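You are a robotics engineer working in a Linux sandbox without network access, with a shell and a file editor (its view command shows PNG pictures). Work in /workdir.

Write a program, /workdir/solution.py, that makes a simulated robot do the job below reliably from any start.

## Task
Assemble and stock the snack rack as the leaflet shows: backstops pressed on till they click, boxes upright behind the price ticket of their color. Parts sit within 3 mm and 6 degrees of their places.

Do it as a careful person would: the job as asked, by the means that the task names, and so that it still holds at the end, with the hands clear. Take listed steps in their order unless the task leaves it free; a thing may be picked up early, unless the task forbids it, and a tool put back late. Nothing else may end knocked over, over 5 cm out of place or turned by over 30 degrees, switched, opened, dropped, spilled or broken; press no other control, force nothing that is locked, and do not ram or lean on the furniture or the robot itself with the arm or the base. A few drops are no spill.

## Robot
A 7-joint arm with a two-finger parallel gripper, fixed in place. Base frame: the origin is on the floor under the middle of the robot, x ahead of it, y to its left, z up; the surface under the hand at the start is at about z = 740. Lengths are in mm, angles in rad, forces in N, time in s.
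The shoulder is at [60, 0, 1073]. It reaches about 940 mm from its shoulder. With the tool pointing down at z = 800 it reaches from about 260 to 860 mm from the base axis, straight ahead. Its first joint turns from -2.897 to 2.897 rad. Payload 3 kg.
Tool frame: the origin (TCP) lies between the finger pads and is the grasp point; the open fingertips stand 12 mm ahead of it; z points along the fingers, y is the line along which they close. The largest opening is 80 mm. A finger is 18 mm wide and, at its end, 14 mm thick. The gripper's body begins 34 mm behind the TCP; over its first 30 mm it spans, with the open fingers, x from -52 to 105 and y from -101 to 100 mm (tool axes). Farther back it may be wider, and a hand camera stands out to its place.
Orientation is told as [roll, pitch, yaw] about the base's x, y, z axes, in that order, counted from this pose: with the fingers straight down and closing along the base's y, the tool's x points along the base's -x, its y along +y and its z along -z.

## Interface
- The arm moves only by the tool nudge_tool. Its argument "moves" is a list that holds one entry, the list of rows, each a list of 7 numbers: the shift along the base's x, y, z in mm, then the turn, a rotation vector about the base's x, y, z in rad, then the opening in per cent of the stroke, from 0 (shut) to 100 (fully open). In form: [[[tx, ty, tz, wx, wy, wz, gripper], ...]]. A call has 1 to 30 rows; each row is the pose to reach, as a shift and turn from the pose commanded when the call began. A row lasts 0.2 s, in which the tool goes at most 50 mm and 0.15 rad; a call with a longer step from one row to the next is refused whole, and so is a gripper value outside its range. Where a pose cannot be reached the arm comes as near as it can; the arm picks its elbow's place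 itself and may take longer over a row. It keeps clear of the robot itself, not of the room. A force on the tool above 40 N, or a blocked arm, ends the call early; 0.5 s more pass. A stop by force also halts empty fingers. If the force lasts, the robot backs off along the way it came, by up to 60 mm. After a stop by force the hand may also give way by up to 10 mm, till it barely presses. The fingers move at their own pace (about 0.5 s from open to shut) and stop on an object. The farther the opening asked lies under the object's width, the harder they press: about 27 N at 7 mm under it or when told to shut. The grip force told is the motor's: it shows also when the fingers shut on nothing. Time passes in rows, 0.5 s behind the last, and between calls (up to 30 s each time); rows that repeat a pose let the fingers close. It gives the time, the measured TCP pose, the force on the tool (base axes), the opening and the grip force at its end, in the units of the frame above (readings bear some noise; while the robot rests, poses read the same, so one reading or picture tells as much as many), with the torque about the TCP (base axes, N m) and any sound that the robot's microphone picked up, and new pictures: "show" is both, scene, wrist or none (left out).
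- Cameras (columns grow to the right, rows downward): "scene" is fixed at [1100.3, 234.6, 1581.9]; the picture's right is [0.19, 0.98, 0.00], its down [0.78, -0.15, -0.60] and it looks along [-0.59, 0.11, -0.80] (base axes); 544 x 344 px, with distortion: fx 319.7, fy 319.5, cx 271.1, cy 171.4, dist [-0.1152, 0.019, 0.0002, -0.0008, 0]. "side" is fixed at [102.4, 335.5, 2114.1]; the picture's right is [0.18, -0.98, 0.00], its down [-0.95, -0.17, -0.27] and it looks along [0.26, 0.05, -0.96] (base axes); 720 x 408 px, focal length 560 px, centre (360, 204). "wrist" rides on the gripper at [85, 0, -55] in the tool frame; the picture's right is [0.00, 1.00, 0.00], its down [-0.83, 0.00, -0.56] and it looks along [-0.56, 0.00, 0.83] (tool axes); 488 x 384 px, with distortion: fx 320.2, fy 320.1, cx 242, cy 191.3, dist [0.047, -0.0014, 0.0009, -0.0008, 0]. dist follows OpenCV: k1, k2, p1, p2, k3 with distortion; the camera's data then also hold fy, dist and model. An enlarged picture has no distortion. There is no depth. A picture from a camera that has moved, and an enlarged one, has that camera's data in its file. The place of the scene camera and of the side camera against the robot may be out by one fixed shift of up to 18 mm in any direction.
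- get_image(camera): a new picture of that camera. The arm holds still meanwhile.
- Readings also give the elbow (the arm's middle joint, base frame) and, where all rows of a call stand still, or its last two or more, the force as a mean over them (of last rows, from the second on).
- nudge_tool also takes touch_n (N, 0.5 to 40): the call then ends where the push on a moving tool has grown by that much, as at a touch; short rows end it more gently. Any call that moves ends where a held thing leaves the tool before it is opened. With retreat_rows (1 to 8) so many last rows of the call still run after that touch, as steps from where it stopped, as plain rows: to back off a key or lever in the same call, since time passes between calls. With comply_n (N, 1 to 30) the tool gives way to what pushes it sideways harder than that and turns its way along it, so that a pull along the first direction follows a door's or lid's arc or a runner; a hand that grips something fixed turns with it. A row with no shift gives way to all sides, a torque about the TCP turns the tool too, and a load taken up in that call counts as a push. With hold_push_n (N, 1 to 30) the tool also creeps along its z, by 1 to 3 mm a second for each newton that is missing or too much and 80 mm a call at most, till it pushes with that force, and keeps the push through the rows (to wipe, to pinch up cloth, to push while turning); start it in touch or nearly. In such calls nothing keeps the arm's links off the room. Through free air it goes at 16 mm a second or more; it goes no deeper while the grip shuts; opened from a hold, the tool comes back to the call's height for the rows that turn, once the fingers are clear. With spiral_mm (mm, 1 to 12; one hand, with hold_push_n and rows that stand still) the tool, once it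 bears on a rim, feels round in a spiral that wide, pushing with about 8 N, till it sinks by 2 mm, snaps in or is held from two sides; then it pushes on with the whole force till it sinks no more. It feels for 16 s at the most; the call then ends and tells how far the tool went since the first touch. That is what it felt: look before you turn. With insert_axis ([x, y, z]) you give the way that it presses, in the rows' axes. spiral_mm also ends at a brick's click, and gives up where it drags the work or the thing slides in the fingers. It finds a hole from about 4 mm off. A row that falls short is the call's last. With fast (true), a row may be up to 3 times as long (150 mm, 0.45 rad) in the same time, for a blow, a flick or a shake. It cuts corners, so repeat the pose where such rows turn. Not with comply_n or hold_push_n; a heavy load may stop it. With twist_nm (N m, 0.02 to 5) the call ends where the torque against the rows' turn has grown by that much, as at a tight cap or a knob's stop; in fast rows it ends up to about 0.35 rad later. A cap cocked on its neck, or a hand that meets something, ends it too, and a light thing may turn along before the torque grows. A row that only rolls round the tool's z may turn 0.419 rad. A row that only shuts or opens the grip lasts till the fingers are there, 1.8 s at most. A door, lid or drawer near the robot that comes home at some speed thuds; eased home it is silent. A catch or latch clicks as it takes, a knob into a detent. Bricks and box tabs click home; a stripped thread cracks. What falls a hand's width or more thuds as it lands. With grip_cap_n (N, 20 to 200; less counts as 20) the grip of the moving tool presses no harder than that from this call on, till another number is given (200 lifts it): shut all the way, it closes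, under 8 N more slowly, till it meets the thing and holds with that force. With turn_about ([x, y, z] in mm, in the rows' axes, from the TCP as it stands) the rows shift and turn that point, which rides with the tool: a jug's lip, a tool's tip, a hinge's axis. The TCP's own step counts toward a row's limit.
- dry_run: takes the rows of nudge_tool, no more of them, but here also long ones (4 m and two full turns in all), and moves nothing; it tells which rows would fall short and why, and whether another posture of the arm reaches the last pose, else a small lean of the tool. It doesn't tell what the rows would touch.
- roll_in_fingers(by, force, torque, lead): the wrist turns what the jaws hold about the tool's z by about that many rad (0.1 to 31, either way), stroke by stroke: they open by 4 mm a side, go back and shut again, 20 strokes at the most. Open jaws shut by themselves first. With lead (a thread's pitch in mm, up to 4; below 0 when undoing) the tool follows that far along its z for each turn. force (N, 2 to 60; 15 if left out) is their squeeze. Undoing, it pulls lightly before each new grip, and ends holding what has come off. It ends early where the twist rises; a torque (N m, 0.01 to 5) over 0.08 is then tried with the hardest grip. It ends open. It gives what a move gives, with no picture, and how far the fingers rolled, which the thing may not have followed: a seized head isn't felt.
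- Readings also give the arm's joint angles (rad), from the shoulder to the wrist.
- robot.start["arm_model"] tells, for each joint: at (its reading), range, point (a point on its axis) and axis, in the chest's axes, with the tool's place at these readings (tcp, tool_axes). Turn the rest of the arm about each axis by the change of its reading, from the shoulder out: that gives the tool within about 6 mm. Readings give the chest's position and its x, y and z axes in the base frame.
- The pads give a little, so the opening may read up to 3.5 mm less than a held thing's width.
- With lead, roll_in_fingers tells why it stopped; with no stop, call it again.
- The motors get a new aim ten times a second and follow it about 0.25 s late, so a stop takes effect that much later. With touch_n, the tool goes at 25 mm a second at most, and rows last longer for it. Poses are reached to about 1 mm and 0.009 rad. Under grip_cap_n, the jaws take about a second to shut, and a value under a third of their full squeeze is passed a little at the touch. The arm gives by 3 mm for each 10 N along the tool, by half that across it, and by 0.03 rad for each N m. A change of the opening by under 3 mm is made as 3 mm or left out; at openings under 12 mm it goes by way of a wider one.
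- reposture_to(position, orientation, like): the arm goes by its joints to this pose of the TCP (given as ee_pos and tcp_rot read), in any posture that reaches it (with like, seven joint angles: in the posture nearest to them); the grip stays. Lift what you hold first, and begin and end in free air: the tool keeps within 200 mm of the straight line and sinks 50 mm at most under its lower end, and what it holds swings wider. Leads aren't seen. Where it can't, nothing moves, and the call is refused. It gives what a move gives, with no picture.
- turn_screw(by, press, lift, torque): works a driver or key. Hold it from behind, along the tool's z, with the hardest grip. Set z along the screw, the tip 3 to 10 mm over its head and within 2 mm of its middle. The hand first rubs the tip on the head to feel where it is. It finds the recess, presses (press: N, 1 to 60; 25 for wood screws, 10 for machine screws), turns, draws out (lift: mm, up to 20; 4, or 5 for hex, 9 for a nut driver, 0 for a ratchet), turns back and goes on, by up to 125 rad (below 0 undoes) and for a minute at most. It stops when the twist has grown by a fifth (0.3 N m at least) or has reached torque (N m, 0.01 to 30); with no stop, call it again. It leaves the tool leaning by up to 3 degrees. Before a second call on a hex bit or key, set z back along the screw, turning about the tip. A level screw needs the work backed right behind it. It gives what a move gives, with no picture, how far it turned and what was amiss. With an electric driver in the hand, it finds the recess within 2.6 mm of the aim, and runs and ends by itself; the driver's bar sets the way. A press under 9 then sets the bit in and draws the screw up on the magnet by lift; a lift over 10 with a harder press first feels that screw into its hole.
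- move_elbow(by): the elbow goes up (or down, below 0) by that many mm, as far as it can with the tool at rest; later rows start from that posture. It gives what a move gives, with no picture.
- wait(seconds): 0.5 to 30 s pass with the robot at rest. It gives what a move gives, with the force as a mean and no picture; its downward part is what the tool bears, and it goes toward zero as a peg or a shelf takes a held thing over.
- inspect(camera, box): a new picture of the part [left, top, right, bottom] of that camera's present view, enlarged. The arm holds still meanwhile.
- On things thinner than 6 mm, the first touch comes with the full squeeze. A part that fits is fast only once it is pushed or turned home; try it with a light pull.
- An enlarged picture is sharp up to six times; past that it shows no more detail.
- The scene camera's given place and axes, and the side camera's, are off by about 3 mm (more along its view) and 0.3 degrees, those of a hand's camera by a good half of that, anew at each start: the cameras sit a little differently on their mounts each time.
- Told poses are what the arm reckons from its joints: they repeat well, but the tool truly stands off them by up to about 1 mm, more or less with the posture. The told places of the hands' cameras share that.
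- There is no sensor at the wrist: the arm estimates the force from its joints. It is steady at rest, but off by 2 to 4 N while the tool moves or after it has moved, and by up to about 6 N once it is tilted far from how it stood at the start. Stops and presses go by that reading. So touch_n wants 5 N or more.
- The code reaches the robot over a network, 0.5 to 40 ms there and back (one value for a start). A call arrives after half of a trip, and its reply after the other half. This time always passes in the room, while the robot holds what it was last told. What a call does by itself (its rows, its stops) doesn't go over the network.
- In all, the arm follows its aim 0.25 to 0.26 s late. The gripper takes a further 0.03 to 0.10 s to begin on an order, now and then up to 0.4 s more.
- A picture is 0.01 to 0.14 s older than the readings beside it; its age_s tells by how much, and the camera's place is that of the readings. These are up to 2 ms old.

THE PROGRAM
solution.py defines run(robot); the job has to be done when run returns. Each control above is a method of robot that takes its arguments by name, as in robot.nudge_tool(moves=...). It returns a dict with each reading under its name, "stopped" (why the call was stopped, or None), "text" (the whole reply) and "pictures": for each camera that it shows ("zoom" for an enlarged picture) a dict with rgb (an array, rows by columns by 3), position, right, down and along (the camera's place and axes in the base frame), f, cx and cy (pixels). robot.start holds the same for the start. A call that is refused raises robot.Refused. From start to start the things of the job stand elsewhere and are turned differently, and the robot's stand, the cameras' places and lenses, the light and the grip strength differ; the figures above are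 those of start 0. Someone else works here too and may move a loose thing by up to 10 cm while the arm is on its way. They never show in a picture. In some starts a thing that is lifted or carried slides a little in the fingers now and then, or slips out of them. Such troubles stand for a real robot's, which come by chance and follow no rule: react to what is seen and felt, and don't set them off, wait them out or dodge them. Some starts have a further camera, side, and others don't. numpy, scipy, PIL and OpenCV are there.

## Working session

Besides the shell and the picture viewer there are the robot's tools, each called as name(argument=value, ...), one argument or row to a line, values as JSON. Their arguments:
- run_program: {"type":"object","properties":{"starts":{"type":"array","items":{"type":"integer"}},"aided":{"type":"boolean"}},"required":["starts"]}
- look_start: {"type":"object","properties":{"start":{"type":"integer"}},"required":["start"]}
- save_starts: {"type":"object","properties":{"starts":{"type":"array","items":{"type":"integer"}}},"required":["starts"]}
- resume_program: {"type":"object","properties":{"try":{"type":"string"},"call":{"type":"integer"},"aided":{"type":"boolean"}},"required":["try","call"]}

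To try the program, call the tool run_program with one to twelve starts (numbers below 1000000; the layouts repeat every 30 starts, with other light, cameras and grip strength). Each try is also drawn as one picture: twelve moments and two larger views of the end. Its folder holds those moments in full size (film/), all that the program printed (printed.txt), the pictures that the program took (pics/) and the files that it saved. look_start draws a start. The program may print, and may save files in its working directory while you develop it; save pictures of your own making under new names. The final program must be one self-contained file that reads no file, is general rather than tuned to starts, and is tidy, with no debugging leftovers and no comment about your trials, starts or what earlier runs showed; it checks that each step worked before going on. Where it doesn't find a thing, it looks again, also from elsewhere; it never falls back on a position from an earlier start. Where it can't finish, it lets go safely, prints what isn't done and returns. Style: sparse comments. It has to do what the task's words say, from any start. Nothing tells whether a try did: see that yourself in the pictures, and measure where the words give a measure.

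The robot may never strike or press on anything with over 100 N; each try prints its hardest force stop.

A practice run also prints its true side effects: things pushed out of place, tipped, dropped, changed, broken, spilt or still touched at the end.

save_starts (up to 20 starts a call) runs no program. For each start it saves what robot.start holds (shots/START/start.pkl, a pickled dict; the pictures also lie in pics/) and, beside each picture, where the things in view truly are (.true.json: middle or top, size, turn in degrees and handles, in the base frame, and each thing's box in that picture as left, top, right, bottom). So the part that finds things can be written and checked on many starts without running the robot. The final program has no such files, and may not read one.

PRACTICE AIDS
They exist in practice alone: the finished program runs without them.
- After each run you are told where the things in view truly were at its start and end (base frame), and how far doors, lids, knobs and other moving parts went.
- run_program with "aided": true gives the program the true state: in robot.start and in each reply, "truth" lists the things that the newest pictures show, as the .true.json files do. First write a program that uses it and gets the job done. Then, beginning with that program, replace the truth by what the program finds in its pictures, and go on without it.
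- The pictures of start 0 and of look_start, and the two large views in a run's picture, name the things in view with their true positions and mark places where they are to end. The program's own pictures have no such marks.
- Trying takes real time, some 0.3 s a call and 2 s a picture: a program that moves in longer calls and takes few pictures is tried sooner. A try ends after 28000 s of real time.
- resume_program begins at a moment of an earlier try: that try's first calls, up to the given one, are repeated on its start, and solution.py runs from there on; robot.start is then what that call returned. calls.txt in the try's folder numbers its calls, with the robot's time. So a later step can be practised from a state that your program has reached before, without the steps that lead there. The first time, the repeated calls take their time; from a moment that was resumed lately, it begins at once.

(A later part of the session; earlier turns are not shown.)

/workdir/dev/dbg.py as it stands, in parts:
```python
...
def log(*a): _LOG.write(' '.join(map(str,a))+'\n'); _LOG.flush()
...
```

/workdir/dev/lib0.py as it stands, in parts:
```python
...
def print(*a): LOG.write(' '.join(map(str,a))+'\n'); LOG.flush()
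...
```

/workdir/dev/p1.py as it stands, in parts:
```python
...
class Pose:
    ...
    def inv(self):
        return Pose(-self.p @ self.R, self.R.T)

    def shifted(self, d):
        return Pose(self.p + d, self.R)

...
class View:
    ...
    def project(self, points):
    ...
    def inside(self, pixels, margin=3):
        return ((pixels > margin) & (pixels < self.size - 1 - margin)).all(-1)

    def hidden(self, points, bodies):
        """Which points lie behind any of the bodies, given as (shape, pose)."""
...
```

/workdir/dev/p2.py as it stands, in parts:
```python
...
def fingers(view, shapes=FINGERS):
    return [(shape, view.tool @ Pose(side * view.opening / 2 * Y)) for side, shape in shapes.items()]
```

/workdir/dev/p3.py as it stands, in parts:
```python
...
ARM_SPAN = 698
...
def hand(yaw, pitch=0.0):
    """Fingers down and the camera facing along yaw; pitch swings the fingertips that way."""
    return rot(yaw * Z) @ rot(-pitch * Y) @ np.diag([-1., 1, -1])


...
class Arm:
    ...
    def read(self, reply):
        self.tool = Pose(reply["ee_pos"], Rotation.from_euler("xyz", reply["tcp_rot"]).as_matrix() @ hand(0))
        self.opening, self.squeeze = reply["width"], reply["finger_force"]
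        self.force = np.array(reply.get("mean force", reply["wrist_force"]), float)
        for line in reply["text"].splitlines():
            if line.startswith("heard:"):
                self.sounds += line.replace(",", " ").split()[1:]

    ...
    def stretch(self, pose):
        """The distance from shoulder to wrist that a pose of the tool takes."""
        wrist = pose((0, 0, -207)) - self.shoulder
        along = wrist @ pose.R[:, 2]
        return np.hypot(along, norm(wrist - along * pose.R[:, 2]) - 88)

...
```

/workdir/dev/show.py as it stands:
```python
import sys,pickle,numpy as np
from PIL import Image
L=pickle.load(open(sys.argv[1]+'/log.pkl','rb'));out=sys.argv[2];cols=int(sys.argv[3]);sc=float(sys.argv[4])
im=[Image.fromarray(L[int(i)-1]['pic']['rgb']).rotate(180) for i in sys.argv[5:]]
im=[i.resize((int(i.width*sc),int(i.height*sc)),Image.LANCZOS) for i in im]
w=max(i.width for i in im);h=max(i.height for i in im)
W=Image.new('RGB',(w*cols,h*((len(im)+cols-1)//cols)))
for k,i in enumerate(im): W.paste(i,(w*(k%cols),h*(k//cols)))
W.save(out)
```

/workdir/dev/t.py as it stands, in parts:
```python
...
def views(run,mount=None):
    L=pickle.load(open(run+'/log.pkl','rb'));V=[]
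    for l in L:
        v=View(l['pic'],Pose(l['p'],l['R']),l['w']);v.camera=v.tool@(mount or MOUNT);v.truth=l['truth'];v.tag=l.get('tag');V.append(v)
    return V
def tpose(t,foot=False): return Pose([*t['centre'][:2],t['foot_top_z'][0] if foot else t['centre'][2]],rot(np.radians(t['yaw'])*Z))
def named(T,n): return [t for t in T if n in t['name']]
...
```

View /workdir/m.png

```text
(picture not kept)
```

```bash
cd /workdir; cat > dev/t2.py <<'E'
exec(open('dev/t.py').read())
for r in ('runs/004_start1','runs/005_start3'):
    V=views(r); print([(i,v.tag) for i,v in enumerate(V)])
for t in V[0].truth: print(t)
E
python3 dev/t2.py | cut -c1-2500; python3 dev/show.py runs/004_start1 m.png 4 0.75 21 22 23 24 25 26 27 28 29 30 31 32
```

```text
[(0, 'top'), (1, 'topz'), (2, 'topz'), (3, 'topz'), (4, 'topz'), (5, 'topz'), (6, 'front'), (7, 'frontz'), (8, 'frontz'), (9, 'frontz'), (10, 'frontz'), (11, 'frontz'), (12, 's1'), (13, 's1z'), (14, 's2'), (15, 's2z'), (16, 'low'), (17, 'lowz'), (18, 'leaf'), (19, 'leafz'), (20, 'bs'), (21, 'bsz'), (22, 'bs'), (23, 'bsz'), (24, 'bs'), (25, 'bsz'), (26, 'bs'), (27, 'bsz'), (28, 'tk'), (29, 'tkz'), (30, 'tk'), (31, 'tkz'), (32, 'shut')]
[(0, 'pre lane divider'), (1, 'high lane divider'), (2, 'hover lane divider'), (3, 'after lane divider'), (4, 'pre lane divider'), (5, 'high lane divider'), (6, 'hover lane divider'), (7, 'after lane divider'), (8, 'pre backstop'), (9, 'high backstop'), (10, 'hover backstop'), (11, 'after backstop'), (12, 'pre backstop'), (13, 'high backstop'), (14, 'hover backstop'), (15, 'after backstop'), (16, 'pre backstop'), (17, 'high backstop'), (18, 'hover backstop'), (19, 'after backstop'), (20, 'pre front fence'), (21, 'high front fence'), (22, 'hover front fence'), (23, 'after front fence'), (24, 'pre box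 of raisins'), (25, 'high box of raisins'), (26, 'hover box of raisins'), (27, 'after box of raisins'), (28, 'pre box of mints'), (29, 'high box of mints'), (30, 'hover box of mints'), (31, 'after box of mints'), (32, 'pre box of almonds'), (33, 'high box of almonds'), (34, 'hover box of almonds'), (35, 'after box of almonds'), (36, 'pre box of raisins'), (37, 'high box of raisins'), (38, 'hover box of raisins'), (39, 'after box of raisins'), (40, 'pre box of mints'), (41, 'high box of mints'), (42, 'hover box of mints'), (43, 'after box of mints'), (44, 'pre box of almonds'), (45, 'high box of almonds'), (46, 'hover box of almonds'), (47, 'after box of almonds'), (48, 'pre blue price ticket'), (49, 'high blue price ticket'), (50, 'hover blue price ticket'), (51, 'tk'), (52, 'tk'), (53, 'after blue price ticket'), (54, 'pre red price ticket'), (55, 'high red price ticket'), (56, 'hover red price ticket'), (57, 'tk'), (58, 'tk'), (59, 'after red price ticket'), (60, 'pre green price ticket'), (61, 'high green price ticket'), (62, 'hover green price ticket'), (63, 'tk'), (64, 'tk'), (65, 'after green price ticket')]
{'name': 'snack rack base', 'centre': [431.0, 380.0, 780.0], 'size': [252.0, 170.0, 80.0], 'yaw': -51.0, 'tilt': 0, 'foot_top_z': [740.0, 820.0]}
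{'name': 'front fence', 'centre': [728.0, 242.0, 770.0], 'size': [233.0, 4.0, 52.0], 'yaw': -45.0, 'tilt': 0, 'foot_top_z': [744.0, 796.0]}
{'name': 'lane divider', 'centre': [566.0, 220.0, 773.0], 'size': [3.0, 110.0, 58.0], 'yaw': -45.0, 'tilt': 0, 'foot_top_z': [744.0, 802.0]}
{'name': 'lane divider', 'centre': [605.0, 182.0, 773.0], 'size': [3.0, 110.0, 58.0], 'yaw': -45.0, 'tilt': 0, 'foot_top_z': [744.0, 802.0]}
{'name': 'red price ticket', 'centre': [690.0, 111.0, 762.0], 'size': [50.0, 3.0, 36.0], 'yaw': -45.0, 'tilt': 0, 'foot_top_z': [744.0, 780.0]}
{'name': 'green price ticket', 'centre': [732.0, 154.0, 762.0], 'size': [50.0, 3.0, 36.0], 'yaw': -45.0, 'tilt': 0, 'foot_top_z': [744.0, 780.0]}
{'name': 'blue price ticket', 'centre': [648.0, 69.0, 762.0], 'size': [50.0, 3.0, 36.0], 'yaw': -45.0, 'tilt': 0, 'foot_top_z': [744.0, 780.0]}
{'name': 'box of raisins', 'centre': [281.0, 680.0, 794.0], 'size': [58.0, 28.0, 100.0], 'yaw': -42.0, 'tilt': 0, 'foot_top_z': [744.0, 844.0]}
{'name': 'box of raisins', 'centre': [295.0, 560.0, 794.0], 'size': [58.0, 28.0, 100.0], 'yaw': -42.0, 'tilt': 0, 'foot_top_z': [744.0, 844.0]}
{'name': 'box of mints', 'centre': [348.0, 620.0, 794.0], 'size': [58.0, 28.0, 100.0], 'yaw': -42.0, 'tilt': 0, 'foot_top_z': [744.0, 844.0]}
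{'name': 'box of mints', 'centre': [161.0, 680.0, 794.0], 'size': [58.0, 28.0, 100.0], 'yaw': -42.0, 'tilt': 0, 'foot_top_z': [744.0, 844.0]}
{'name': 'box of almonds', 'centre': [214.0, 740.0, 794.0], 'size': [58.0, 28.0, 100.0], 'yaw': -42.0, 'tilt': 0, 'foot_top_z': [744.0, 844.0]}
{'name': 'box of almonds', 'centre': [228.0, 620.0, 794.0], 'size': [58.0, 28.0, 100.0], 'yaw': -42.0, 'tilt': 0, 'foot_top_z': [744.0, 844.0]}
{'name': 'backstop', 'centre': [106.0, 616.0, 776.0], 'size': [34.0, 24.0, 64.0], 'yaw': -42.0, 'tilt': 0, 'foot_top_z': [744.0, 808.0]}
{'name': 'backstop', 'centre': [171.0, 557.0, 776.0], 'size': [34.0, 24.0, 64.0], 'yaw': -42.0, 'tilt': 0, 'foot_top_z': [744.0, 808.0]}
{'name': 'backstop', 'centre': [237.0, 498.0, 776.0], 'size': [34.0, 24.0, 64.0], 'yaw': -42.0, 'tilt': 0, 'foot_top_z': [744.0, 808.0]}
```

View /workdir/m.png

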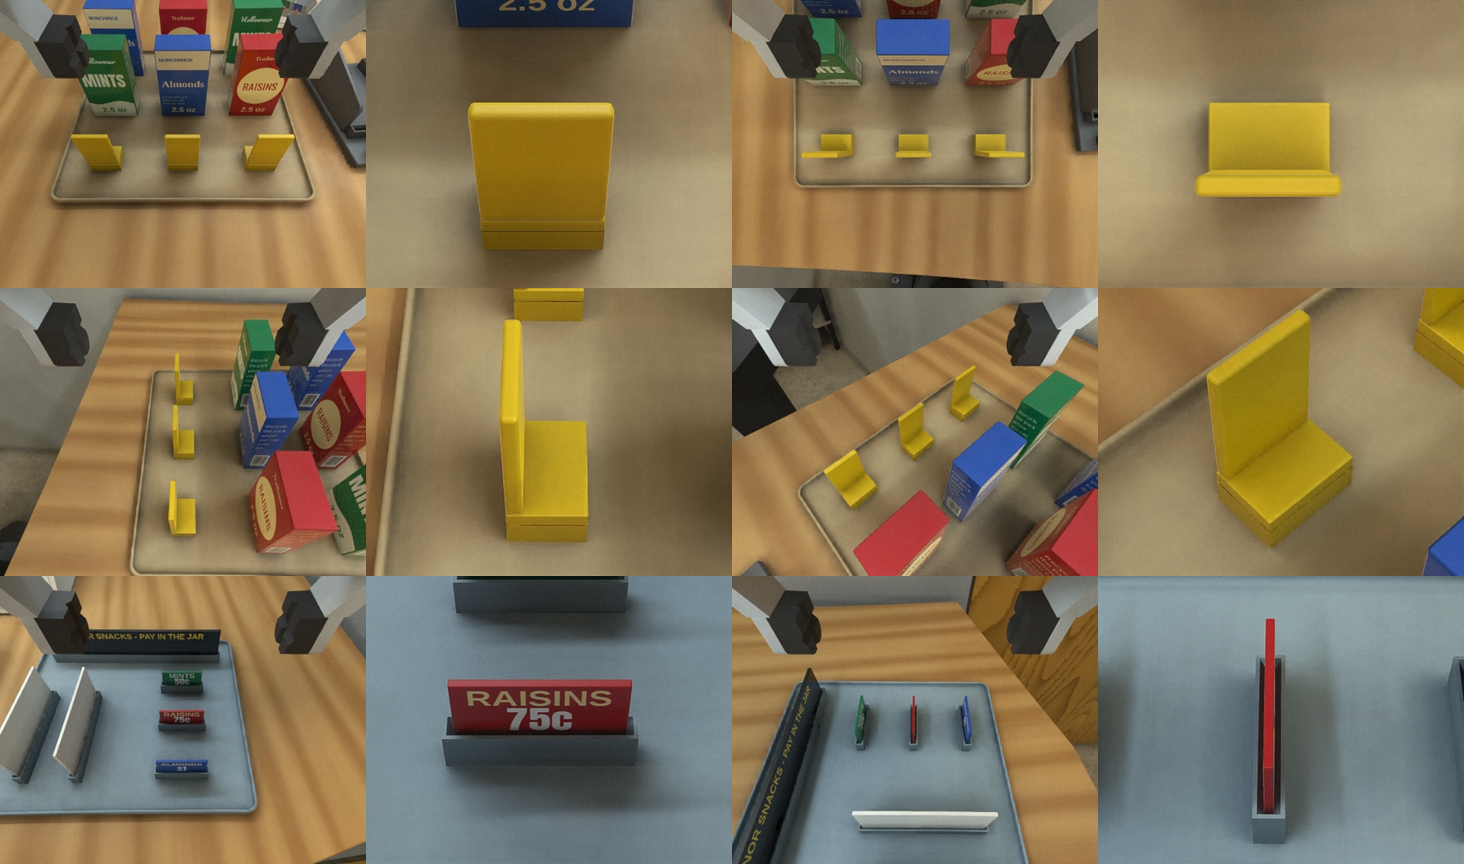

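```bash
cd /workdir; python3 dev/ev.py runs/006_start{0,1,2,4,5,6,7,8,9,12} | grep -v moved | cut -c1-170; python3 - <<'E'
import pickle,numpy as np
L=pickle.load(open('/workdir/runs/004_start1/log.pkl','rb'))
for i in (20,21): print({k:(v if k!='rgb' else v.shape) for k,v in L[i]['pic'].items()})
s=pickle.load(open('/workdir/shots/0/start.pkl','rb')); print(s.keys())
E
```

```text
== runs/006_start0 196
  38 put backstop heard: pop
  73 put backstop heard: pop
  snaps 5
== runs/006_start1 198
  snaps 2
== runs/006_start2 196
  152 lift box of almonds slid [ 1.4 -0.2 16.7] tilt 0 [756.0, 857.0] w 57.0 10.2
  154 carry box of almonds slid [  -8.9 -123.4   95.7] tilt 0 [752.0, 852.0] w 53.7 0.1
  154 carry box of almonds stopped in row 10: the held thing left the tool; the commanded pose is now the measured one
  155 carry box of almonds slid [-32.2 123.9   0.4] tilt 0 [752.0, 852.0] w 53.7 0.0
  156 carry box of almonds slid [ -0.5   1.  -94.5] tilt 0 [752.0, 852.0] w 53.7 0.0
  snaps 3
== runs/006_start4 198
  154 lift box of almonds slid [ 0.5  1.1 30.4] tilt 0 [744.0, 844.0] w 54.8 0.2
  154 lift box of almonds stopped in row 3: the held thing left the tool; the commanded pose is now the measured one
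  155 lift box of almonds slid [-0.6  0.3 91.1] tilt 0 [744.0, 844.0] w 54.8 0.1
  156 carry box of almonds slid [-42.5  -1.9  -7.9] tilt 0 [752.0, 852.0] w 54.8 0.0
  158 carry box of almonds slid [ -0.1   0.5 -95. ] tilt 0 [752.0, 852.0] w 54.8 0.0
  182 carry red price ticket slid [ 5.   1.3 17.3] tilt 3 [752.0, 788.0] w 45.8 0.1
  182 carry red price ticket stopped in row 3: the held thing left the tool; the commanded pose is now the measured one
  194 carry green price ticket slid [ 2.2 -0.1  3.6] tilt 0 [766.0, 802.0] w 49.6 17.6
  snaps 3
== runs/006_start5 198
  180 carry red price ticket slid [2.1 0.  4.5] tilt 0 [860.0, 897.0] w 49.3 18.7
  snaps 3
== runs/006_start6 195
  38 put backstop heard: pop
  72 put backstop heard: pop
  snaps 5
== runs/006_start7 198
  snaps 2
== runs/006_start8 197
  snaps 3
== runs/006_start9 197
  4 lift lane divider slid [ 0.3  0.1 31. ] tilt 0 [744.0, 802.0] w 0.0 17.4
  4 lift lane divider stopped in row 3: the held thing left the tool; the commanded pose is now the measured one
  5 lift lane divider slid [-0.6  0.6 91. ] tilt 0 [744.0, 802.0] w 0.0 16.6
  6 carry lane divider slid [  93.2 -274.6    3.4] tilt 0 [744.0, 802.0] w 0.0 16.9
  8 carry lane divider slid [  0.9  -1.1 -96.7] tilt 0 [744.0, 802.0] w 0.0 17.3
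  81 lift front fence slid [-2.2 -1.   3.9] tilt 8 [765.0, 828.0] w 4.2 24.1
  82 lift front fence slid [-1.7 -0.8  2. ] tilt 9 [852.0, 918.0] w 4.2 23.9
  85 carry front fence slid [ 2.4  0.1 -3.2] tilt 8 [766.0, 824.0] w 4.2 23.9
  snaps 2
== runs/006_start12 197
  81 lift front fence slid [-2.2 -0.3  3.6] tilt 7 [764.0, 827.0] w 3.8 27.7
  82 lift front fence slid [-1.6 -1.1  2.7] tilt 9 [852.0, 919.0] w 3.8 27.8
  85 carry front fence slid [ 2.1  0.3 -4. ] tilt 7 [766.0, 823.0] w 3.8 27.7
  105 lift box of mints slid [-1.3 -0.3 30.1] tilt 0 [744.0, 844.0] w 54.9 0.1
  105 lift box of mints stopped in row 3: the held thing left the tool; the commanded pose is now the measured one
  106 lift box of mints slid [ 0.4  1.5 91.2] tilt 0 [744.0, 844.0] w 54.9 0.0
  107 carry box of mints slid [-12.5 217.    0.3] tilt 0 [744.0, 844.0] w 54.9 0.1
  109 carry box of mints slid [ -0.2   0.4 -95.7] tilt 0 [744.0, 844.0] w 54.9 0.0
  187 to green price ticket out of reach, approached as far as the arm can: row 2 (row 2: the arm is stretched; short by 9.0 mm and 0.0 rad)
  snaps 2
{'position': array([173. , 408.2, 991.1]), 'right': array([-0.7548,  0.656 ,  0.0045]), 'down': array([0.5441, 0.6223, 0.5628]), 'along': array([ 0.3663,  0.4272, -0.8266]), 'f': 320.2, 'cx': 242.0, 'cy': 191.3, 'fy': 320.1, 'dist': array([ 0.047 , -0.0014,  0.0009, -0.0008,  0.    ]), 'model': 'radial', 'age_s': 0.137, 'rgb': (384, 488, 3)}
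{'position': array([173. , 408.2, 991.1]), 'right': array([-0.7548,  0.656 ,  0.0045]), 'down': array([0.5441, 0.6223, 0.5628]), 'along': array([ 0.3663,  0.4272, -0.8266]), 'f': 1304.6, 'cx': 243.7, 'cy': 193.8, 'age_s': 0.124, 'rgb': (385, 488, 3)}
dict_keys(['stopped', 'text', 'clock', 'ee_pos', 'tcp_rot', 'wrist_force', 'moment', 'width', 'finger_force', 'joint angles', 'elbow', 'chest position', 'chest axes', 'pictures', 'arm_model'])
```

```bash
cd /workdir; python3 dev/show.py runs/005_start3 m.png 4 0.75 5 7 13 15 21 23 29 31 43 47 55 57
```

```text
(no output)
```

View /workdir/m.png

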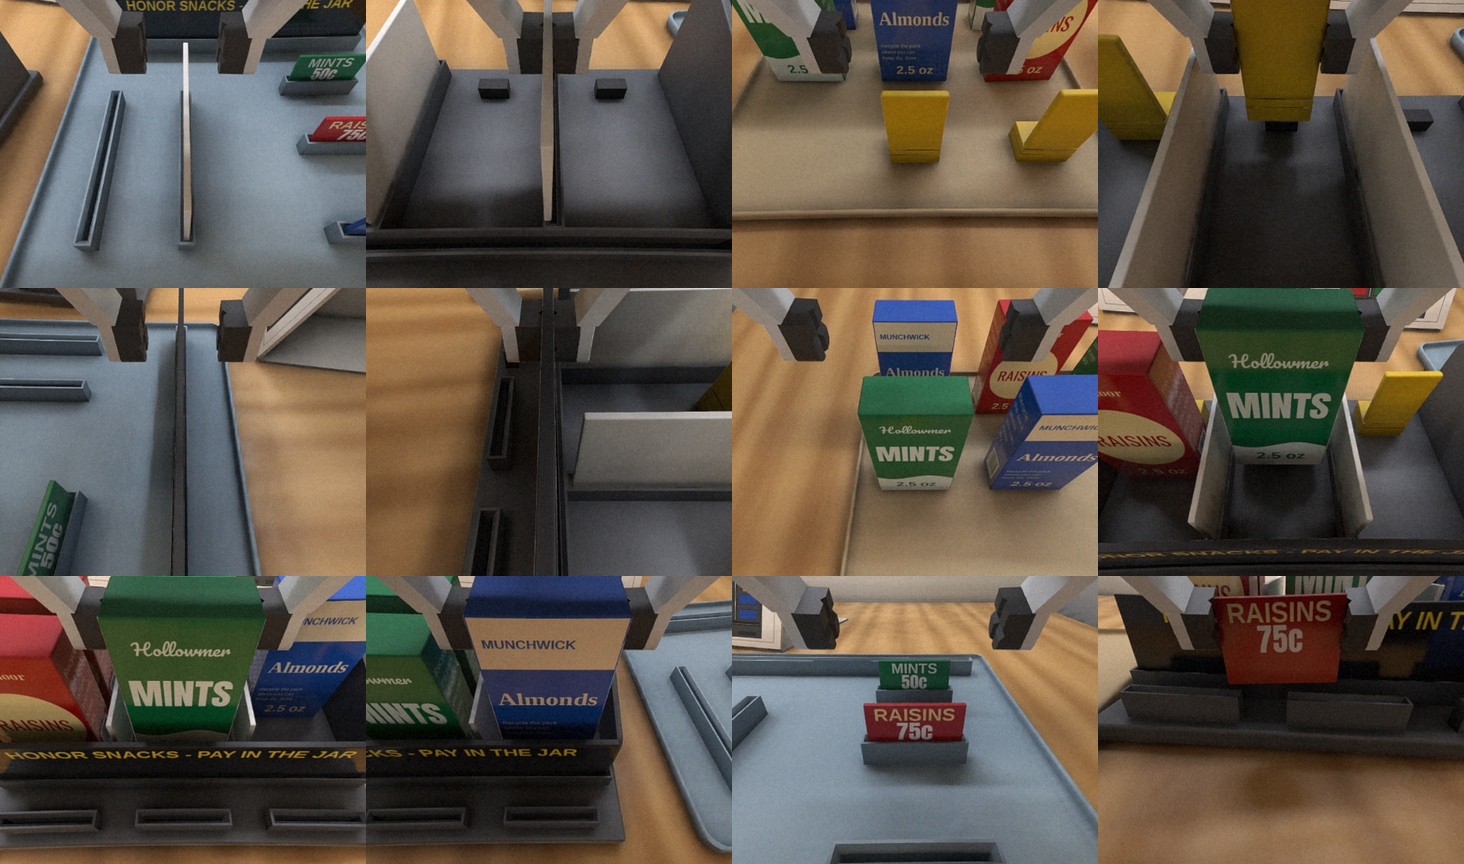

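```bash
cd /workdir
cat > dev/t2.py <<'E'
exec(open('dev/t.py').read())
C=pickle.load(open('dev/cal.pkl','rb'))
S={}
def add(n,v,P):
    px=v.project(P);ok=v.inside(px)&~v.hidden(P,fingers(v))
    if ok.any():
        im=cv2.GaussianBlur(v.rgb.astype('f4')/255,(0,0),.7);hsv=cv2.cvtColor(im,cv2.COLOR_RGB2HSV);hsv[...,2]/=np.median(hsv[...,2])
        q=np.int32(px[ok].round());a=hsv[q[:,1],q[:,0]];a[:,0]=(a[:,0]+60)%360-60;S.setdefault(n,[]).append(np.median(a,0))
for r in list(C)+['runs/005_start3']:
    V=views(r,Pose(*C[r][:2]) if r in C else None)
    for i,v in enumerate(V):
        if r not in C and not v.tag.startswith('pre'): continue
        for t in v.truth:
            if r not in C and v.tag[4:]!=t['name']: continue
            P=tpose(t,1);s=np.array(t['size']);u=np.linspace(-.4,.4,7)[:,None];n=t['name']
            if 'base' in n: add('rack',v,P(u*[200,0,0]+[0,20,12]));add('wood',v,P(u*[200,0,0]+[0,-120,0]))
            elif 'div' in n: add(n,v,P(u*s*Y+s*Z));add('tray',v,P(u*s*Y+27*X));add('divside',v,P(u*s*Y+s*Z*.7))
            elif 'back' in n: add(n,v,P(u*s*X+[0,-10,50]));add('beige',v,P(u*s*X+[0,-35,0]))
            else: add(n,v,P(u*s*X+(s-1)*Z));add(n+' face',v,P(u*s*X+s*[0,-.5,.55]))
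for n,a in S.items(): a=np.array(a);print('%-24s'%n,len(a),'h',np.percentile(a[:,0],[3,20,50,80,97]).round(),'s',np.percentile(a[:,1],[3,20,50,80,97]),'v',np.percentile(a[:,2],[3,20,50,80,97]))
E
python3 dev/t2.py
```

```text
rack                     65 h [-28. 165. 222. 247. 278.] s [0.02 0.05 0.07 0.09 0.1 ] v [0.69 0.78 0.86 0.96 1.07]
wood                     47 h [28. 29. 31. 33. 36.] s [0.44 0.49 0.51 0.53 0.58] v [1.13 1.21 1.28 1.36 1.52]
front fence              33 h [ 10.  25.  46. 216. 254.] s [0.04 0.07 0.09 0.14 0.38] v [0.31 0.35 0.4  0.5  0.68]
front fence face         43 h [113. 200. 207. 211. 216.] s [0.03 0.11 0.2  0.24 0.27] v [0.18 0.23 0.27 0.36 0.51]
lane divider             72 h [ -5.  23.  48. 176. 214.] s [0.01 0.02 0.03 0.06 0.11] v [1.03 1.34 1.44 1.54 1.72]
tray                     79 h [ 11.  32. 199. 208. 217.] s [0.01 0.04 0.1  0.17 0.2 ] v [0.76 0.83 0.95 1.08 1.33]
divside                  78 h [  6.  22.  33. 115. 182.] s [0.01 0.02 0.04 0.1  0.15] v [0.9  0.98 1.09 1.29 1.44]
box of raisins           34 h [-2. -2. -1. -1.  0.] s [0.66 0.67 0.68 0.69 0.7 ] v [1.07 1.1  1.19 1.27 1.3 ]
box of raisins face      43 h [25. 28. 30. 33. 34.] s [0.44 0.52 0.55 0.58 0.62] v [0.71 0.82 0.95 1.13 1.3 ]
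box of mints             34 h [140. 142. 145. 146. 147.] s [0.51 0.53 0.55 0.57 0.59] v [0.67 0.71 0.78 0.9  0.96]
box of mints face        43 h [ 46.  57.  66.  74. 101.] s [0.2  0.24 0.27 0.3  0.4 ] v [0.48 0.63 0.71 0.8  0.88]
box of almonds           34 h [221. 223. 223. 224. 225.] s [0.62 0.64 0.66 0.68 0.69] v [0.93 1.   1.08 1.17 1.26]
box of almonds face      35 h [-28. 228. 238. 261. 273.] s [0.08 0.09 0.14 0.2  0.47] v [0.47 0.53 0.58 0.61 0.68]
backstop                 54 h [38. 41. 42. 45. 47.] s [0.72 0.74 0.8  0.87 0.92] v [0.9  0.94 1.12 1.3  1.42]
beige                    59 h [29. 30. 32. 34. 39.] s [0.34 0.36 0.4  0.43 0.46] v [0.74 0.78 0.82 0.87 1.03]
red price ticket         25 h [-3. -2. -1. -0.  6.] s [0.49 0.53 0.59 0.61 0.68] v [0.79 0.88 0.95 1.01 1.07]
red price ticket face    25 h [-7. -3. -2.  3.  6.] s [0.25 0.29 0.4  0.67 0.71] v [0.39 0.48 0.51 0.65 0.74]
green price ticket       25 h [132. 145. 151. 153. 155.] s [0.26 0.37 0.43 0.47 0.51] v [0.59 0.63 0.66 0.71 0.76]
green price ticket face  25 h [131. 141. 148. 151. 155.] s [0.19 0.28 0.41 0.59 0.67] v [0.28 0.35 0.37 0.48 0.54]
blue price ticket        25 h [220. 221. 222. 224. 231.] s [0.38 0.52 0.59 0.63 0.65] v [0.7  0.83 0.94 0.99 1.05]
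blue price ticket face   25 h [219. 221. 223. 224. 224.] s [0.33 0.45 0.56 0.61 0.69] v [0.4  0.45 0.59 0.95 0.97]
```

```bash
cd /workdir; ls shots/0 shots/0/pics; cat > dev/t2.py <<'E'
exec(open('dev/t.py').read())
import json
class Rb: pass
def truth(s):
    T={}
    for f in glob.glob(f'shots/{s}/pics/*.true.json'):
        j=json.load(open(f));j=j if isinstance(j,list) else j.get('things',j)
        for t in j: T[t['name'],tuple(t['centre'])]=t
    return list(T.values())
for s in range(30):
    r=Rb();r.start=pickle.load(open(f'shots/{s}/start.pkl','rb'));a=Arm(r);T=truth(s)
    B=tpose(named(T,'base')[0],1);F=tpose(named(T,'fence')[0],1);G=tpose(named(T,'green')[0],1)
    def need(P): return next(d for d in range(0,300,2) if a.stretch(P.shifted(-d*B.R[:,1]))<ARM_SPAN)
    fn=[need(F@Pose((-o,0,44),hand(0,p))) for o,p in ((0,0),(40,0),(0,.25),(40,.25))]
    gn=need(G@Pose((0,0,32),hand(np.pi/2,.38)))
    def pit(P,off): return next(p for p in np.arange(0,1,.02) if a.stretch(P@Pose(off,hand(np.pi/2,p)))<ARM_SPAN)
    bx=max(pit(tpose(t,1),(0,0,90)) for t in named(T,'box'))
    H=(B.inv()@F)
    print(s,'fence',fn,'green',gn,'pitch box %.2f bs %.2f rackbs %.2f rackbox %.2f'%(bx,max(pit(tpose(t,1),(0,-9.5,48)) for t in named(T,'back')),pit(B,(80,47,60)),pit(B,(80,23,102))),'F',H.p[:2].round(),round(np.degrees(H.yaw)),'handleft',H((-146,-130,0))[:2].round(),'sh',B.inv()(a.shoulder).round())
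E
python3 dev/t2.py
```

```text
shots/0:
pics
start.pkl

shots/0/pics:
000_scene.json
000_scene.png
000_scene.true.json
000_side.json
000_side.png
000_side.true.json
000_wrist.json
000_wrist.png
000_wrist.true.json
0 fence [12, 0, 0, 0] green 0 pitch box 0.02 bs 0.00 rackbs 0.00 rackbox 0.00 F [303.  74.] 8 handleft [177. -75.] sh [ -49. -634.  333.]
1 fence [12, 0, 0, 0] green 0 pitch box 0.00 bs 0.00 rackbs 0.00 rackbox 0.00 F [337. -16.] -15 handleft [ 162. -103.] sh [-192. -602.  333.]
2 fence [28, 4, 0, 0] green 0 pitch box 0.00 bs 0.00 rackbs 0.00 rackbox 0.00 F [323. 103.] -9 handleft [159.  -2.] sh [-169. -530.  333.]
3 fence [0, 0, 0, 0] green 0 pitch box 0.00 bs 0.00 rackbs 0.00 rackbox 0.00 F [294. 144.] 6 handleft [163.  -1.] sh [  62. -527.  333.]
4 fence [8, 0, 0, 0] green 0 pitch box 0.00 bs 0.00 rackbs 0.00 rackbox 0.00 F [334.  35.] -12 handleft [164. -62.] sh [-130. -601.  333.]
5 fence [90, 58, 54, 28] green 30 pitch box 0.04 bs 0.00 rackbs 0.00 rackbox 0.00 F [305.  69.] 2 handleft [164. -66.] sh [-179. -633.  333.]
6 fence [0, 0, 0, 0] green 0 pitch box 0.00 bs 0.00 rackbs 0.00 rackbox 0.00 F [325.  59.] 0 handleft [179. -71.] sh [ -93. -582.  333.]
7 fence [0, 0, 0, 0] green 0 pitch box 0.08 bs 0.00 rackbs 0.00 rackbox 0.00 F [331.  -6.] -16 handleft [155. -91.] sh [-109. -618.  333.]
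8 fence [70, 46, 44, 22] green 14 pitch box 0.60 bs 0.00 rackbs 0.00 rackbox 0.00 F [288. 120.] 16 handleft [184. -46.] sh [  18. -683.  333.]
9 fence [90, 68, 66, 50] green 4 pitch box 0.42 bs 0.00 rackbs 0.00 rackbox 0.00 F [340.  51.] -2 handleft [190. -74.] sh [ -50. -714.  333.]
10 fence [44, 14, 12, 0] green 0 pitch box 0.00 bs 0.00 rackbs 0.00 rackbox 0.00 F [321.  76.] -1 handleft [173. -51.] sh [-167. -578.  333.]
11 fence [0, 0, 0, 0] green 0 pitch box 0.00 bs 0.00 rackbs 0.00 rackbox 0.00 F [280. 149.] 8 handleft [154.   0.] sh [  34. -530.  333.]
12 fence [110, 84, 80, 58] green 50 pitch box 0.00 bs 0.00 rackbs 0.00 rackbox 0.00 F [303. 105.] 8 handleft [177. -44.] sh [ -73. -689.  333.]
13 fence [0, 0, 0, 0] green 0 pitch box 0.06 bs 0.00 rackbs 0.00 rackbox 0.00 F [343.  82.] -14 handleft [170.  -9.] sh [  -6. -609.  333.]
14 fence [96, 66, 62, 36] green 48 pitch box 0.00 bs 0.00 rackbs 0.00 rackbox 0.00 F [292.  81.] 11 handleft [174. -74.] sh [-108. -684.  333.]
15 fence [72, 44, 40, 16] green 10 pitch box 0.02 bs 0.00 rackbs 0.00 rackbox 0.00 F [319.  55.] 3 handleft [180. -83.] sh [-127. -658.  333.]
16 fence [80, 54, 50, 26] green 26 pitch box 0.24 bs 0.00 rackbs 0.00 rackbox 0.00 F [286. 108.] 12 handleft [170. -49.] sh [ -62. -671.  333.]
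17 fence [82, 54, 50, 24] green 32 pitch box 0.26 bs 0.00 rackbs 0.02 rackbox 0.00 F [298.  36.] 10 handleft [ 177. -117.] sh [-102. -717.  333.]
18 fence [122, 100, 96, 76] green 52 pitch box 0.34 bs 0.00 rackbs 0.00 rackbox 0.00 F [318. 121.] 4 handleft [182. -18.] sh [ -56. -686.  333.]
19 fence [114, 90, 86, 66] green 40 pitch box 0.32 bs 0.00 rackbs 0.00 rackbox 0.00 F [335. 106.] 2 handleft [194. -29.] sh [ -62. -679.  333.]
20 fence [34, 18, 16, 4] green 0 pitch box 0.34 bs 0.00 rackbs 0.00 rackbox 0.00 F [308. 122.] 3 handleft [169. -15.] sh [  49. -647.  333.]
21 fence [58, 30, 26, 2] green 0 pitch box 0.04 bs 0.00 rackbs 0.00 rackbox 0.00 F [305.  74.] 4 handleft [168. -66.] sh [-128. -633.  333.]
22 fence [18, 0, 0, 0] green 0 pitch box 0.00 bs 0.00 rackbs 0.00 rackbox 0.00 F [309.  69.] -8 handleft [147. -40.] sh [-177. -559.  333.]
23 fence [0, 0, 0, 0] green 0 pitch box 0.00 bs 0.00 rackbs 0.00 rackbox 0.00 F [316.  48.] 9 handleft [ 192. -103.] sh [-166. -545.  333.]
24 fence [86, 68, 66, 50] green 0 pitch box 0.08 bs 0.00 rackbs 0.00 rackbox 0.00 F [336.  72.] -11 handleft [168. -27.] sh [-109. -654.  333.]
25 fence [16, 0, 0, 0] green 0 pitch box 0.00 bs 0.00 rackbs 0.00 rackbox 0.00 F [314. 119.] 1 handleft [170. -14.] sh [ -77. -572.  333.]
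26 fence [60, 30, 26, 0] green 4 pitch box 0.22 bs 0.00 rackbs 0.00 rackbox 0.00 F [313.  24.] 5 handleft [ 179. -119.] sh [-136. -674.  333.]
27 fence [82, 60, 56, 36] green 4 pitch box 0.00 bs 0.00 rackbs 0.00 rackbox 0.00 F [306.  65.] -1 handleft [158. -63.] sh [-116. -674.  333.]
28 fence [10, 0, 0, 0] green 0 pitch box 0.40 bs 0.00 rackbs 0.00 rackbox 0.00 F [332.   9.] -10 handleft [165. -93.] sh [ -50. -681.  333.]
29 fence [6, 0, 0, 0] green 0 pitch box 0.00 bs 0.00 rackbs 0.00 rackbox 0.00 F [297.  67.] 8 handleft [171. -82.] sh [ -47. -640.  333.]
```

```bash
cd /workdir; grep -h -A1 touch_n runs/006_start{0,7}/log.txt | grep -v '^--' | sed -e 's/\[[^]]*\] F/F/' | cut -c1-330 | head -24; echo; grep -A6 'above seat backstop' runs/006_start{0,7}/log.txt -h | sed -e 's/\[[^]]*\] F/F/' | cut -c1-150 | head -50
```

```text
go [527.4 455.  795. ] {'touch_n': 6} err [0.9 0.4 6.9] F [1.1, -0.7, 0.3] w 3.1 27.6 t 13.6 stopped in row 7: the force on the tool changed by as much as was asked; the commanded pose now lies on the row's line, as far along as the tool got ["stopped in row 7: the force on the tool changed by as much as was asked; the commanded
   z above seat lane divider 3.8999999999999773
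go [584.  398.4 795. ] {'touch_n': 6} err [-0.7 -0.6  6.4] F [-0.3, -0.9, 0.8] w 3.1 27.3 t 29.2 stopped in row 7: the force on the tool changed by as much as was asked; the commanded pose now lies on the row's line, as far along as the tool got ["stopped in row 7: the force on the tool changed by as much as was asked; the comma
   z above seat lane divider 3.3999999999999773
go [520.  504.2 793. ] {'touch_n': 6} err [ 0.2 -0.2  8.5] F [0.7, -1.1, 1.3] w 33.9 27.0 t 48.1 stopped in row 7: the force on the tool changed by as much as was asked; the commanded pose now lies on the row's line, as far along as the tool got ["stopped in row 7: the force on the tool changed by as much as was asked; the comma
   z above seat backstop 5.5
go [576.6 447.6 793. ] {'touch_n': 6} err [-0.4  0.4  8. ] F [0.6, -2.7, 0.7] w 33.9 27.3 t 76.0 stopped in row 7: the force on the tool changed by as much as was asked; the commanded pose now lies on the row's line, as far along as the tool got ["stopped in row 7: the force on the tool changed by as much as was asked; the comma
   z above seat backstop 5.0
go [633.2 391.  793. ] {'touch_n': 6} err [-0.1  0.2  8. ] F [0.7, -0.5, 1.4] w 33.9 27.0 t 100.7 stopped in row 7: the force on the tool changed by as much as was asked; the commanded pose now lies on the row's line, as far along as the tool got ["stopped in row 7: the force on the tool changed by as much as was asked; the comm
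   z above seat backstop 5.0
go [488.9 402.3 791. ] {'touch_n': 6} err [ 0.8  0.1 18.6] F [1.9, 0.0, -0.2] w 3.9 27.1 t 123.5 stopped in row 4: the force on the tool changed by as much as was asked; the commanded pose now lies on the row's line, as far along as the tool got ["stopped in row 4: the force on the tool changed by as much as was asked; the comma
   z above seat front fence 15.600000000000023
go [502.7 486.8 838. ] {'touch_n': 6} err [-0.4 -0.5  5.9] F [0.9, -1.2, -0.3] w 57.4 7.5 t 139.0 stopped in row 7: the force on the tool changed by as much as was asked; the commanded pose now lies on the row's line, as far along as the tool got ["stopped in row 7: the force on the tool changed by as much as was asked; the comm
   z above seat box of raisins 2.8999999999999773
go [559.3 430.3 838. ] {'touch_n': 6} err [0.2 0.2 7.9] F [0.0, -1.2, 0.4] w 57.4 7.3 t 155.0 stopped in row 7: the force on the tool changed by as much as was asked; the commanded pose now lies on the row's line, as far along as the tool got ["stopped in row 7: the force on the tool changed by as much as was asked; the commande
   z above seat box of mints 4.899999999999977
go [615.8 373.7 838. ] {'touch_n': 6} err [-0.3 -0.1  6. ] F [-0.7, -1.0, 2.2] w 57.4 7.7 t 170.5 stopped in row 7: the force on the tool changed by as much as was asked; the commanded pose now lies on the row's line, as far along as the tool got ["stopped in row 7: the force on the tool changed by as much as was asked; the comm
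   z above seat box of almonds 3.0
go [472.9 457.  838. ] {'touch_n': 6} err [0.2 0.4 7.4] F [-0.6, -1.8, 0.8] w 57.4 7.2 t 185.8 stopped in row 7: the force on the tool changed by as much as was asked; the commanded pose now lies on the row's line, as far along as the tool got ["stopped in row 7: the force on the tool changed by as much as was asked; the command
   z above seat box of raisins 4.399999999999977
go [529.4 400.4 838. ] {'touch_n': 6} err [ 0.2 -0.3  5.8] F [0.9, -0.5, 0.1] w 57.4 8.1 t 200.1 stopped in row 7: the force on the tool changed by as much as was asked; the commanded pose now lies on the row's line, as far along as the tool got ["stopped in row 7: the force on the tool changed by as much as was asked; the comma
   z above seat box of mints 2.7999999999999545
go [586.  343.9 838. ] {'touch_n': 6} err [-0.6 -0.1  7.4] F [-0.3, -2.1, 1.5] w 57.4 7.4 t 216.8 stopped in row 7: the force on the tool changed by as much as was asked; the commanded pose now lies on the row's line, as far along as the tool got ["stopped in row 7: the force on the tool changed by as much as was asked; the comm
   z above seat box of almonds 4.399999999999977

   z above seat backstop 5.5
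go [520.2 504.  798.5] {} err [0.  0.  2.9] F [-1.1, -2.9, 6.8] w 33.9 27.0 t 49.2 None []
go [520.2 504.  795.5] {} err [0.  0.  5.8] F [-3.3, -5.6, 13.2] w 33.9 26.9 t 50.3 None []
go [520.2 504.  792.5] {} err [0.2 0.1 8.7] F [-5.1, -7.7, 18.7] w 33.9 26.5 t 51.4 None []
go [520.2 504.  789.5] {} err [ 0.   0.1 10.4] F [-8.2, -8.8, 23.8] w 33.9 27.1 t 52.5 None ['heard: snap']
go [520.  504.2 796. ] {} err [ 0.6 -0.1  3.9] F [0.0, -1.4, 7.3] w 33.9 27.3 t 53.3 None ['heard: pop']
go [520.  504.2 796. ] {} err [ 2.2 -1.7  5.8] F [2.9, -4.1, 2.7] w 41.7 0.0 t 59.4 None ['heard: snap']
--
   z above seat backstop 5.0
go [576.2 448.  798. ] {} err [0.1 0.  2.9] F [-1.4, -4.5, 5.7] w 33.9 27.5 t 77.1 None []
go [576.2 448.  795. ] {} err [0.1 0.  5.9] F [-3.5, -6.2, 11.5] w 33.9 27.0 t 78.2 None []
go [576.2 448.  792. ] {} err [0.3 0.1 8.8] F [-5.5, -8.0, 17.0] w 33.9 27.0 t 79.3 None []
go [576.2 448.  789. ] {} err [ 0.4 -0.2 10.9] F [-6.8, -9.6, 20.7] w 33.9 26.8 t 80.4 None ['heard: snap']
go [576.6 447.6 796. ] {} err [0.  0.2 3.9] F [-2.6, -5.5, 7.4] w 33.9 26.9 t 81.1 None []
go [576.6 447.6 796. ] {} err [-0.1  0.2  3.9] F [-0.5, -2.2, 0.1] w 45.9 0.1 t 82.7 None []
--
   z above seat backstop 5.0
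go [633.1 391.2 798. ] {} err [0.1 0.1 2.9] F [-1.2, -1.7, 6.4] w 33.9 27.1 t 101.8 None []
go [633.1 391.2 795. ] {} err [0.  0.1 5.8] F [-2.3, -1.1, 11.4] w 33.9 27.3 t 102.9 None []
go [633.1 391.2 792. ] {} err [0.1 0.1 8.7] F [-4.9, -3.1, 17.1] w 33.9 26.8 t 104.0 None []
go [633.1 391.2 789. ] {} err [ 0.1  0.2 11.6] F [-7.4, -4.3, 22.5] w 33.9 27.4 t 105.1 None []
go [633.1 391.2 786. ] {} err [ 0.   0.2 13.5] F [-12.3, -6.5, 24.0] w 33.9 26.9 t 106.2 None ['heard: snap']
go [633.2 391.  796. ] {} err [-0.2  0.6  3.6] F [-1.1, -1.3, 7.5] w 33.9 26.8 t 107.0 None ['heard: pop']
--
   z above seat backstop 8.700000000000045
go [455.7 534.7 801.7] {} err [0.2 0.2 0.2] F [-1.0, 0.4, 2.4] w 34.1 30.8 t 46.7 None []
go [455.7 534.7 798.7] {} err [0.2 0.3 2.8] F [-2.0, -3.1, 8.0] w 34.1 31.9 t 47.8 None []
go [455.7 534.7 795.7] {} err [0.2 0.2 5.7] F [-2.5, -2.7, 11.4] w 34.1 31.6 t 48.9 None []
go [455.7 534.7 792.7] {} err [0.3 0.2 8.7] F [-4.4, -5.8, 18.0] w 34.1 30.6 t 50.0 None []
go [455.7 534.7 789.7] {} err [ 0.2  0.1 11.6] F [-3.9, -7.3, 23.2] w 34.1 31.0 t 51.2 None []
go [456.2 535.1 796. ] {} err [-0.2 -0.1  5.5] F [-4.1, -5.0, 13.1] w 34.1 31.0 t 51.9 None []
--
   z above seat backstop 4.899999999999977
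go [522.5 491.6 797.9] {} err [0.1 0.  2.9] F [2.8, -0.1, 5.6] w 34.1 30.9 t 69.5 None []
go [522.5 491.6 794.9] {} err [0.1 0.  5.8] F [-0.1, -1.8, 12.0] w 34.1 30.6 t 70.6 None []
go [522.5 491.6 791.9] {} err [0.1 0.1 8.7] F [-2.0, -3.9, 17.7] w 34.1 31.2 t 71.7 None []
go [522.5 491.6 788.9] {} err [ 0.2  0.2 11.6] F [-3.9, -5.9, 23.4] w 34.1 30.9 t 72.8 None []
go [522.5 491.6 785.9] {} err [ 0.1  0.4 13.5] F [-7.9, -8.5, 29.3] w 34.1 31.5 t 74.0 None ['heard: snap']
go [521.9 491.8 796. ] {} err [0.6 0.2 3.4] F [1.9, -2.0, 8.3] w 34.1 31.0 t 74.7 None []
--
   z above seat backstop 5.2000000000000455
go [588.8 447.7 798.2] {} err [0.  0.  2.9] F [-0.7, -2.7, 8.9] w 34.1 31.2 t 95.3 None []
go [588.8 447.7 795.2] {} err [0.  0.  5.8] F [-2.6, -4.4, 14.5] w 34.1 30.8 t 96.5 None []
go [588.8 447.7 792.2] {} err [0.1 0.1 8.7] F [-5.8, -6.2, 19.9] w 34.1 31.0 t 97.6 None []
go [588.8 447.7 789.2] {} err [ 0.1  0.3 11.6] F [-7.2, -8.0, 25.5] w 34.1 31.3 t 98.7 None []
go [588.8 447.7 786.2] {} err [ 0.1  0.1 13.4] F [-8.8, -13.6, 27.0] w 34.1 31.0 t 99.8 None ['heard: snap']
go [589.  448.3 796. ] {} err [-0.1 -0.5  3.6] F [-3.6, -7.9, 10.1] w 34.1 30.9 t 100.6 None []
```

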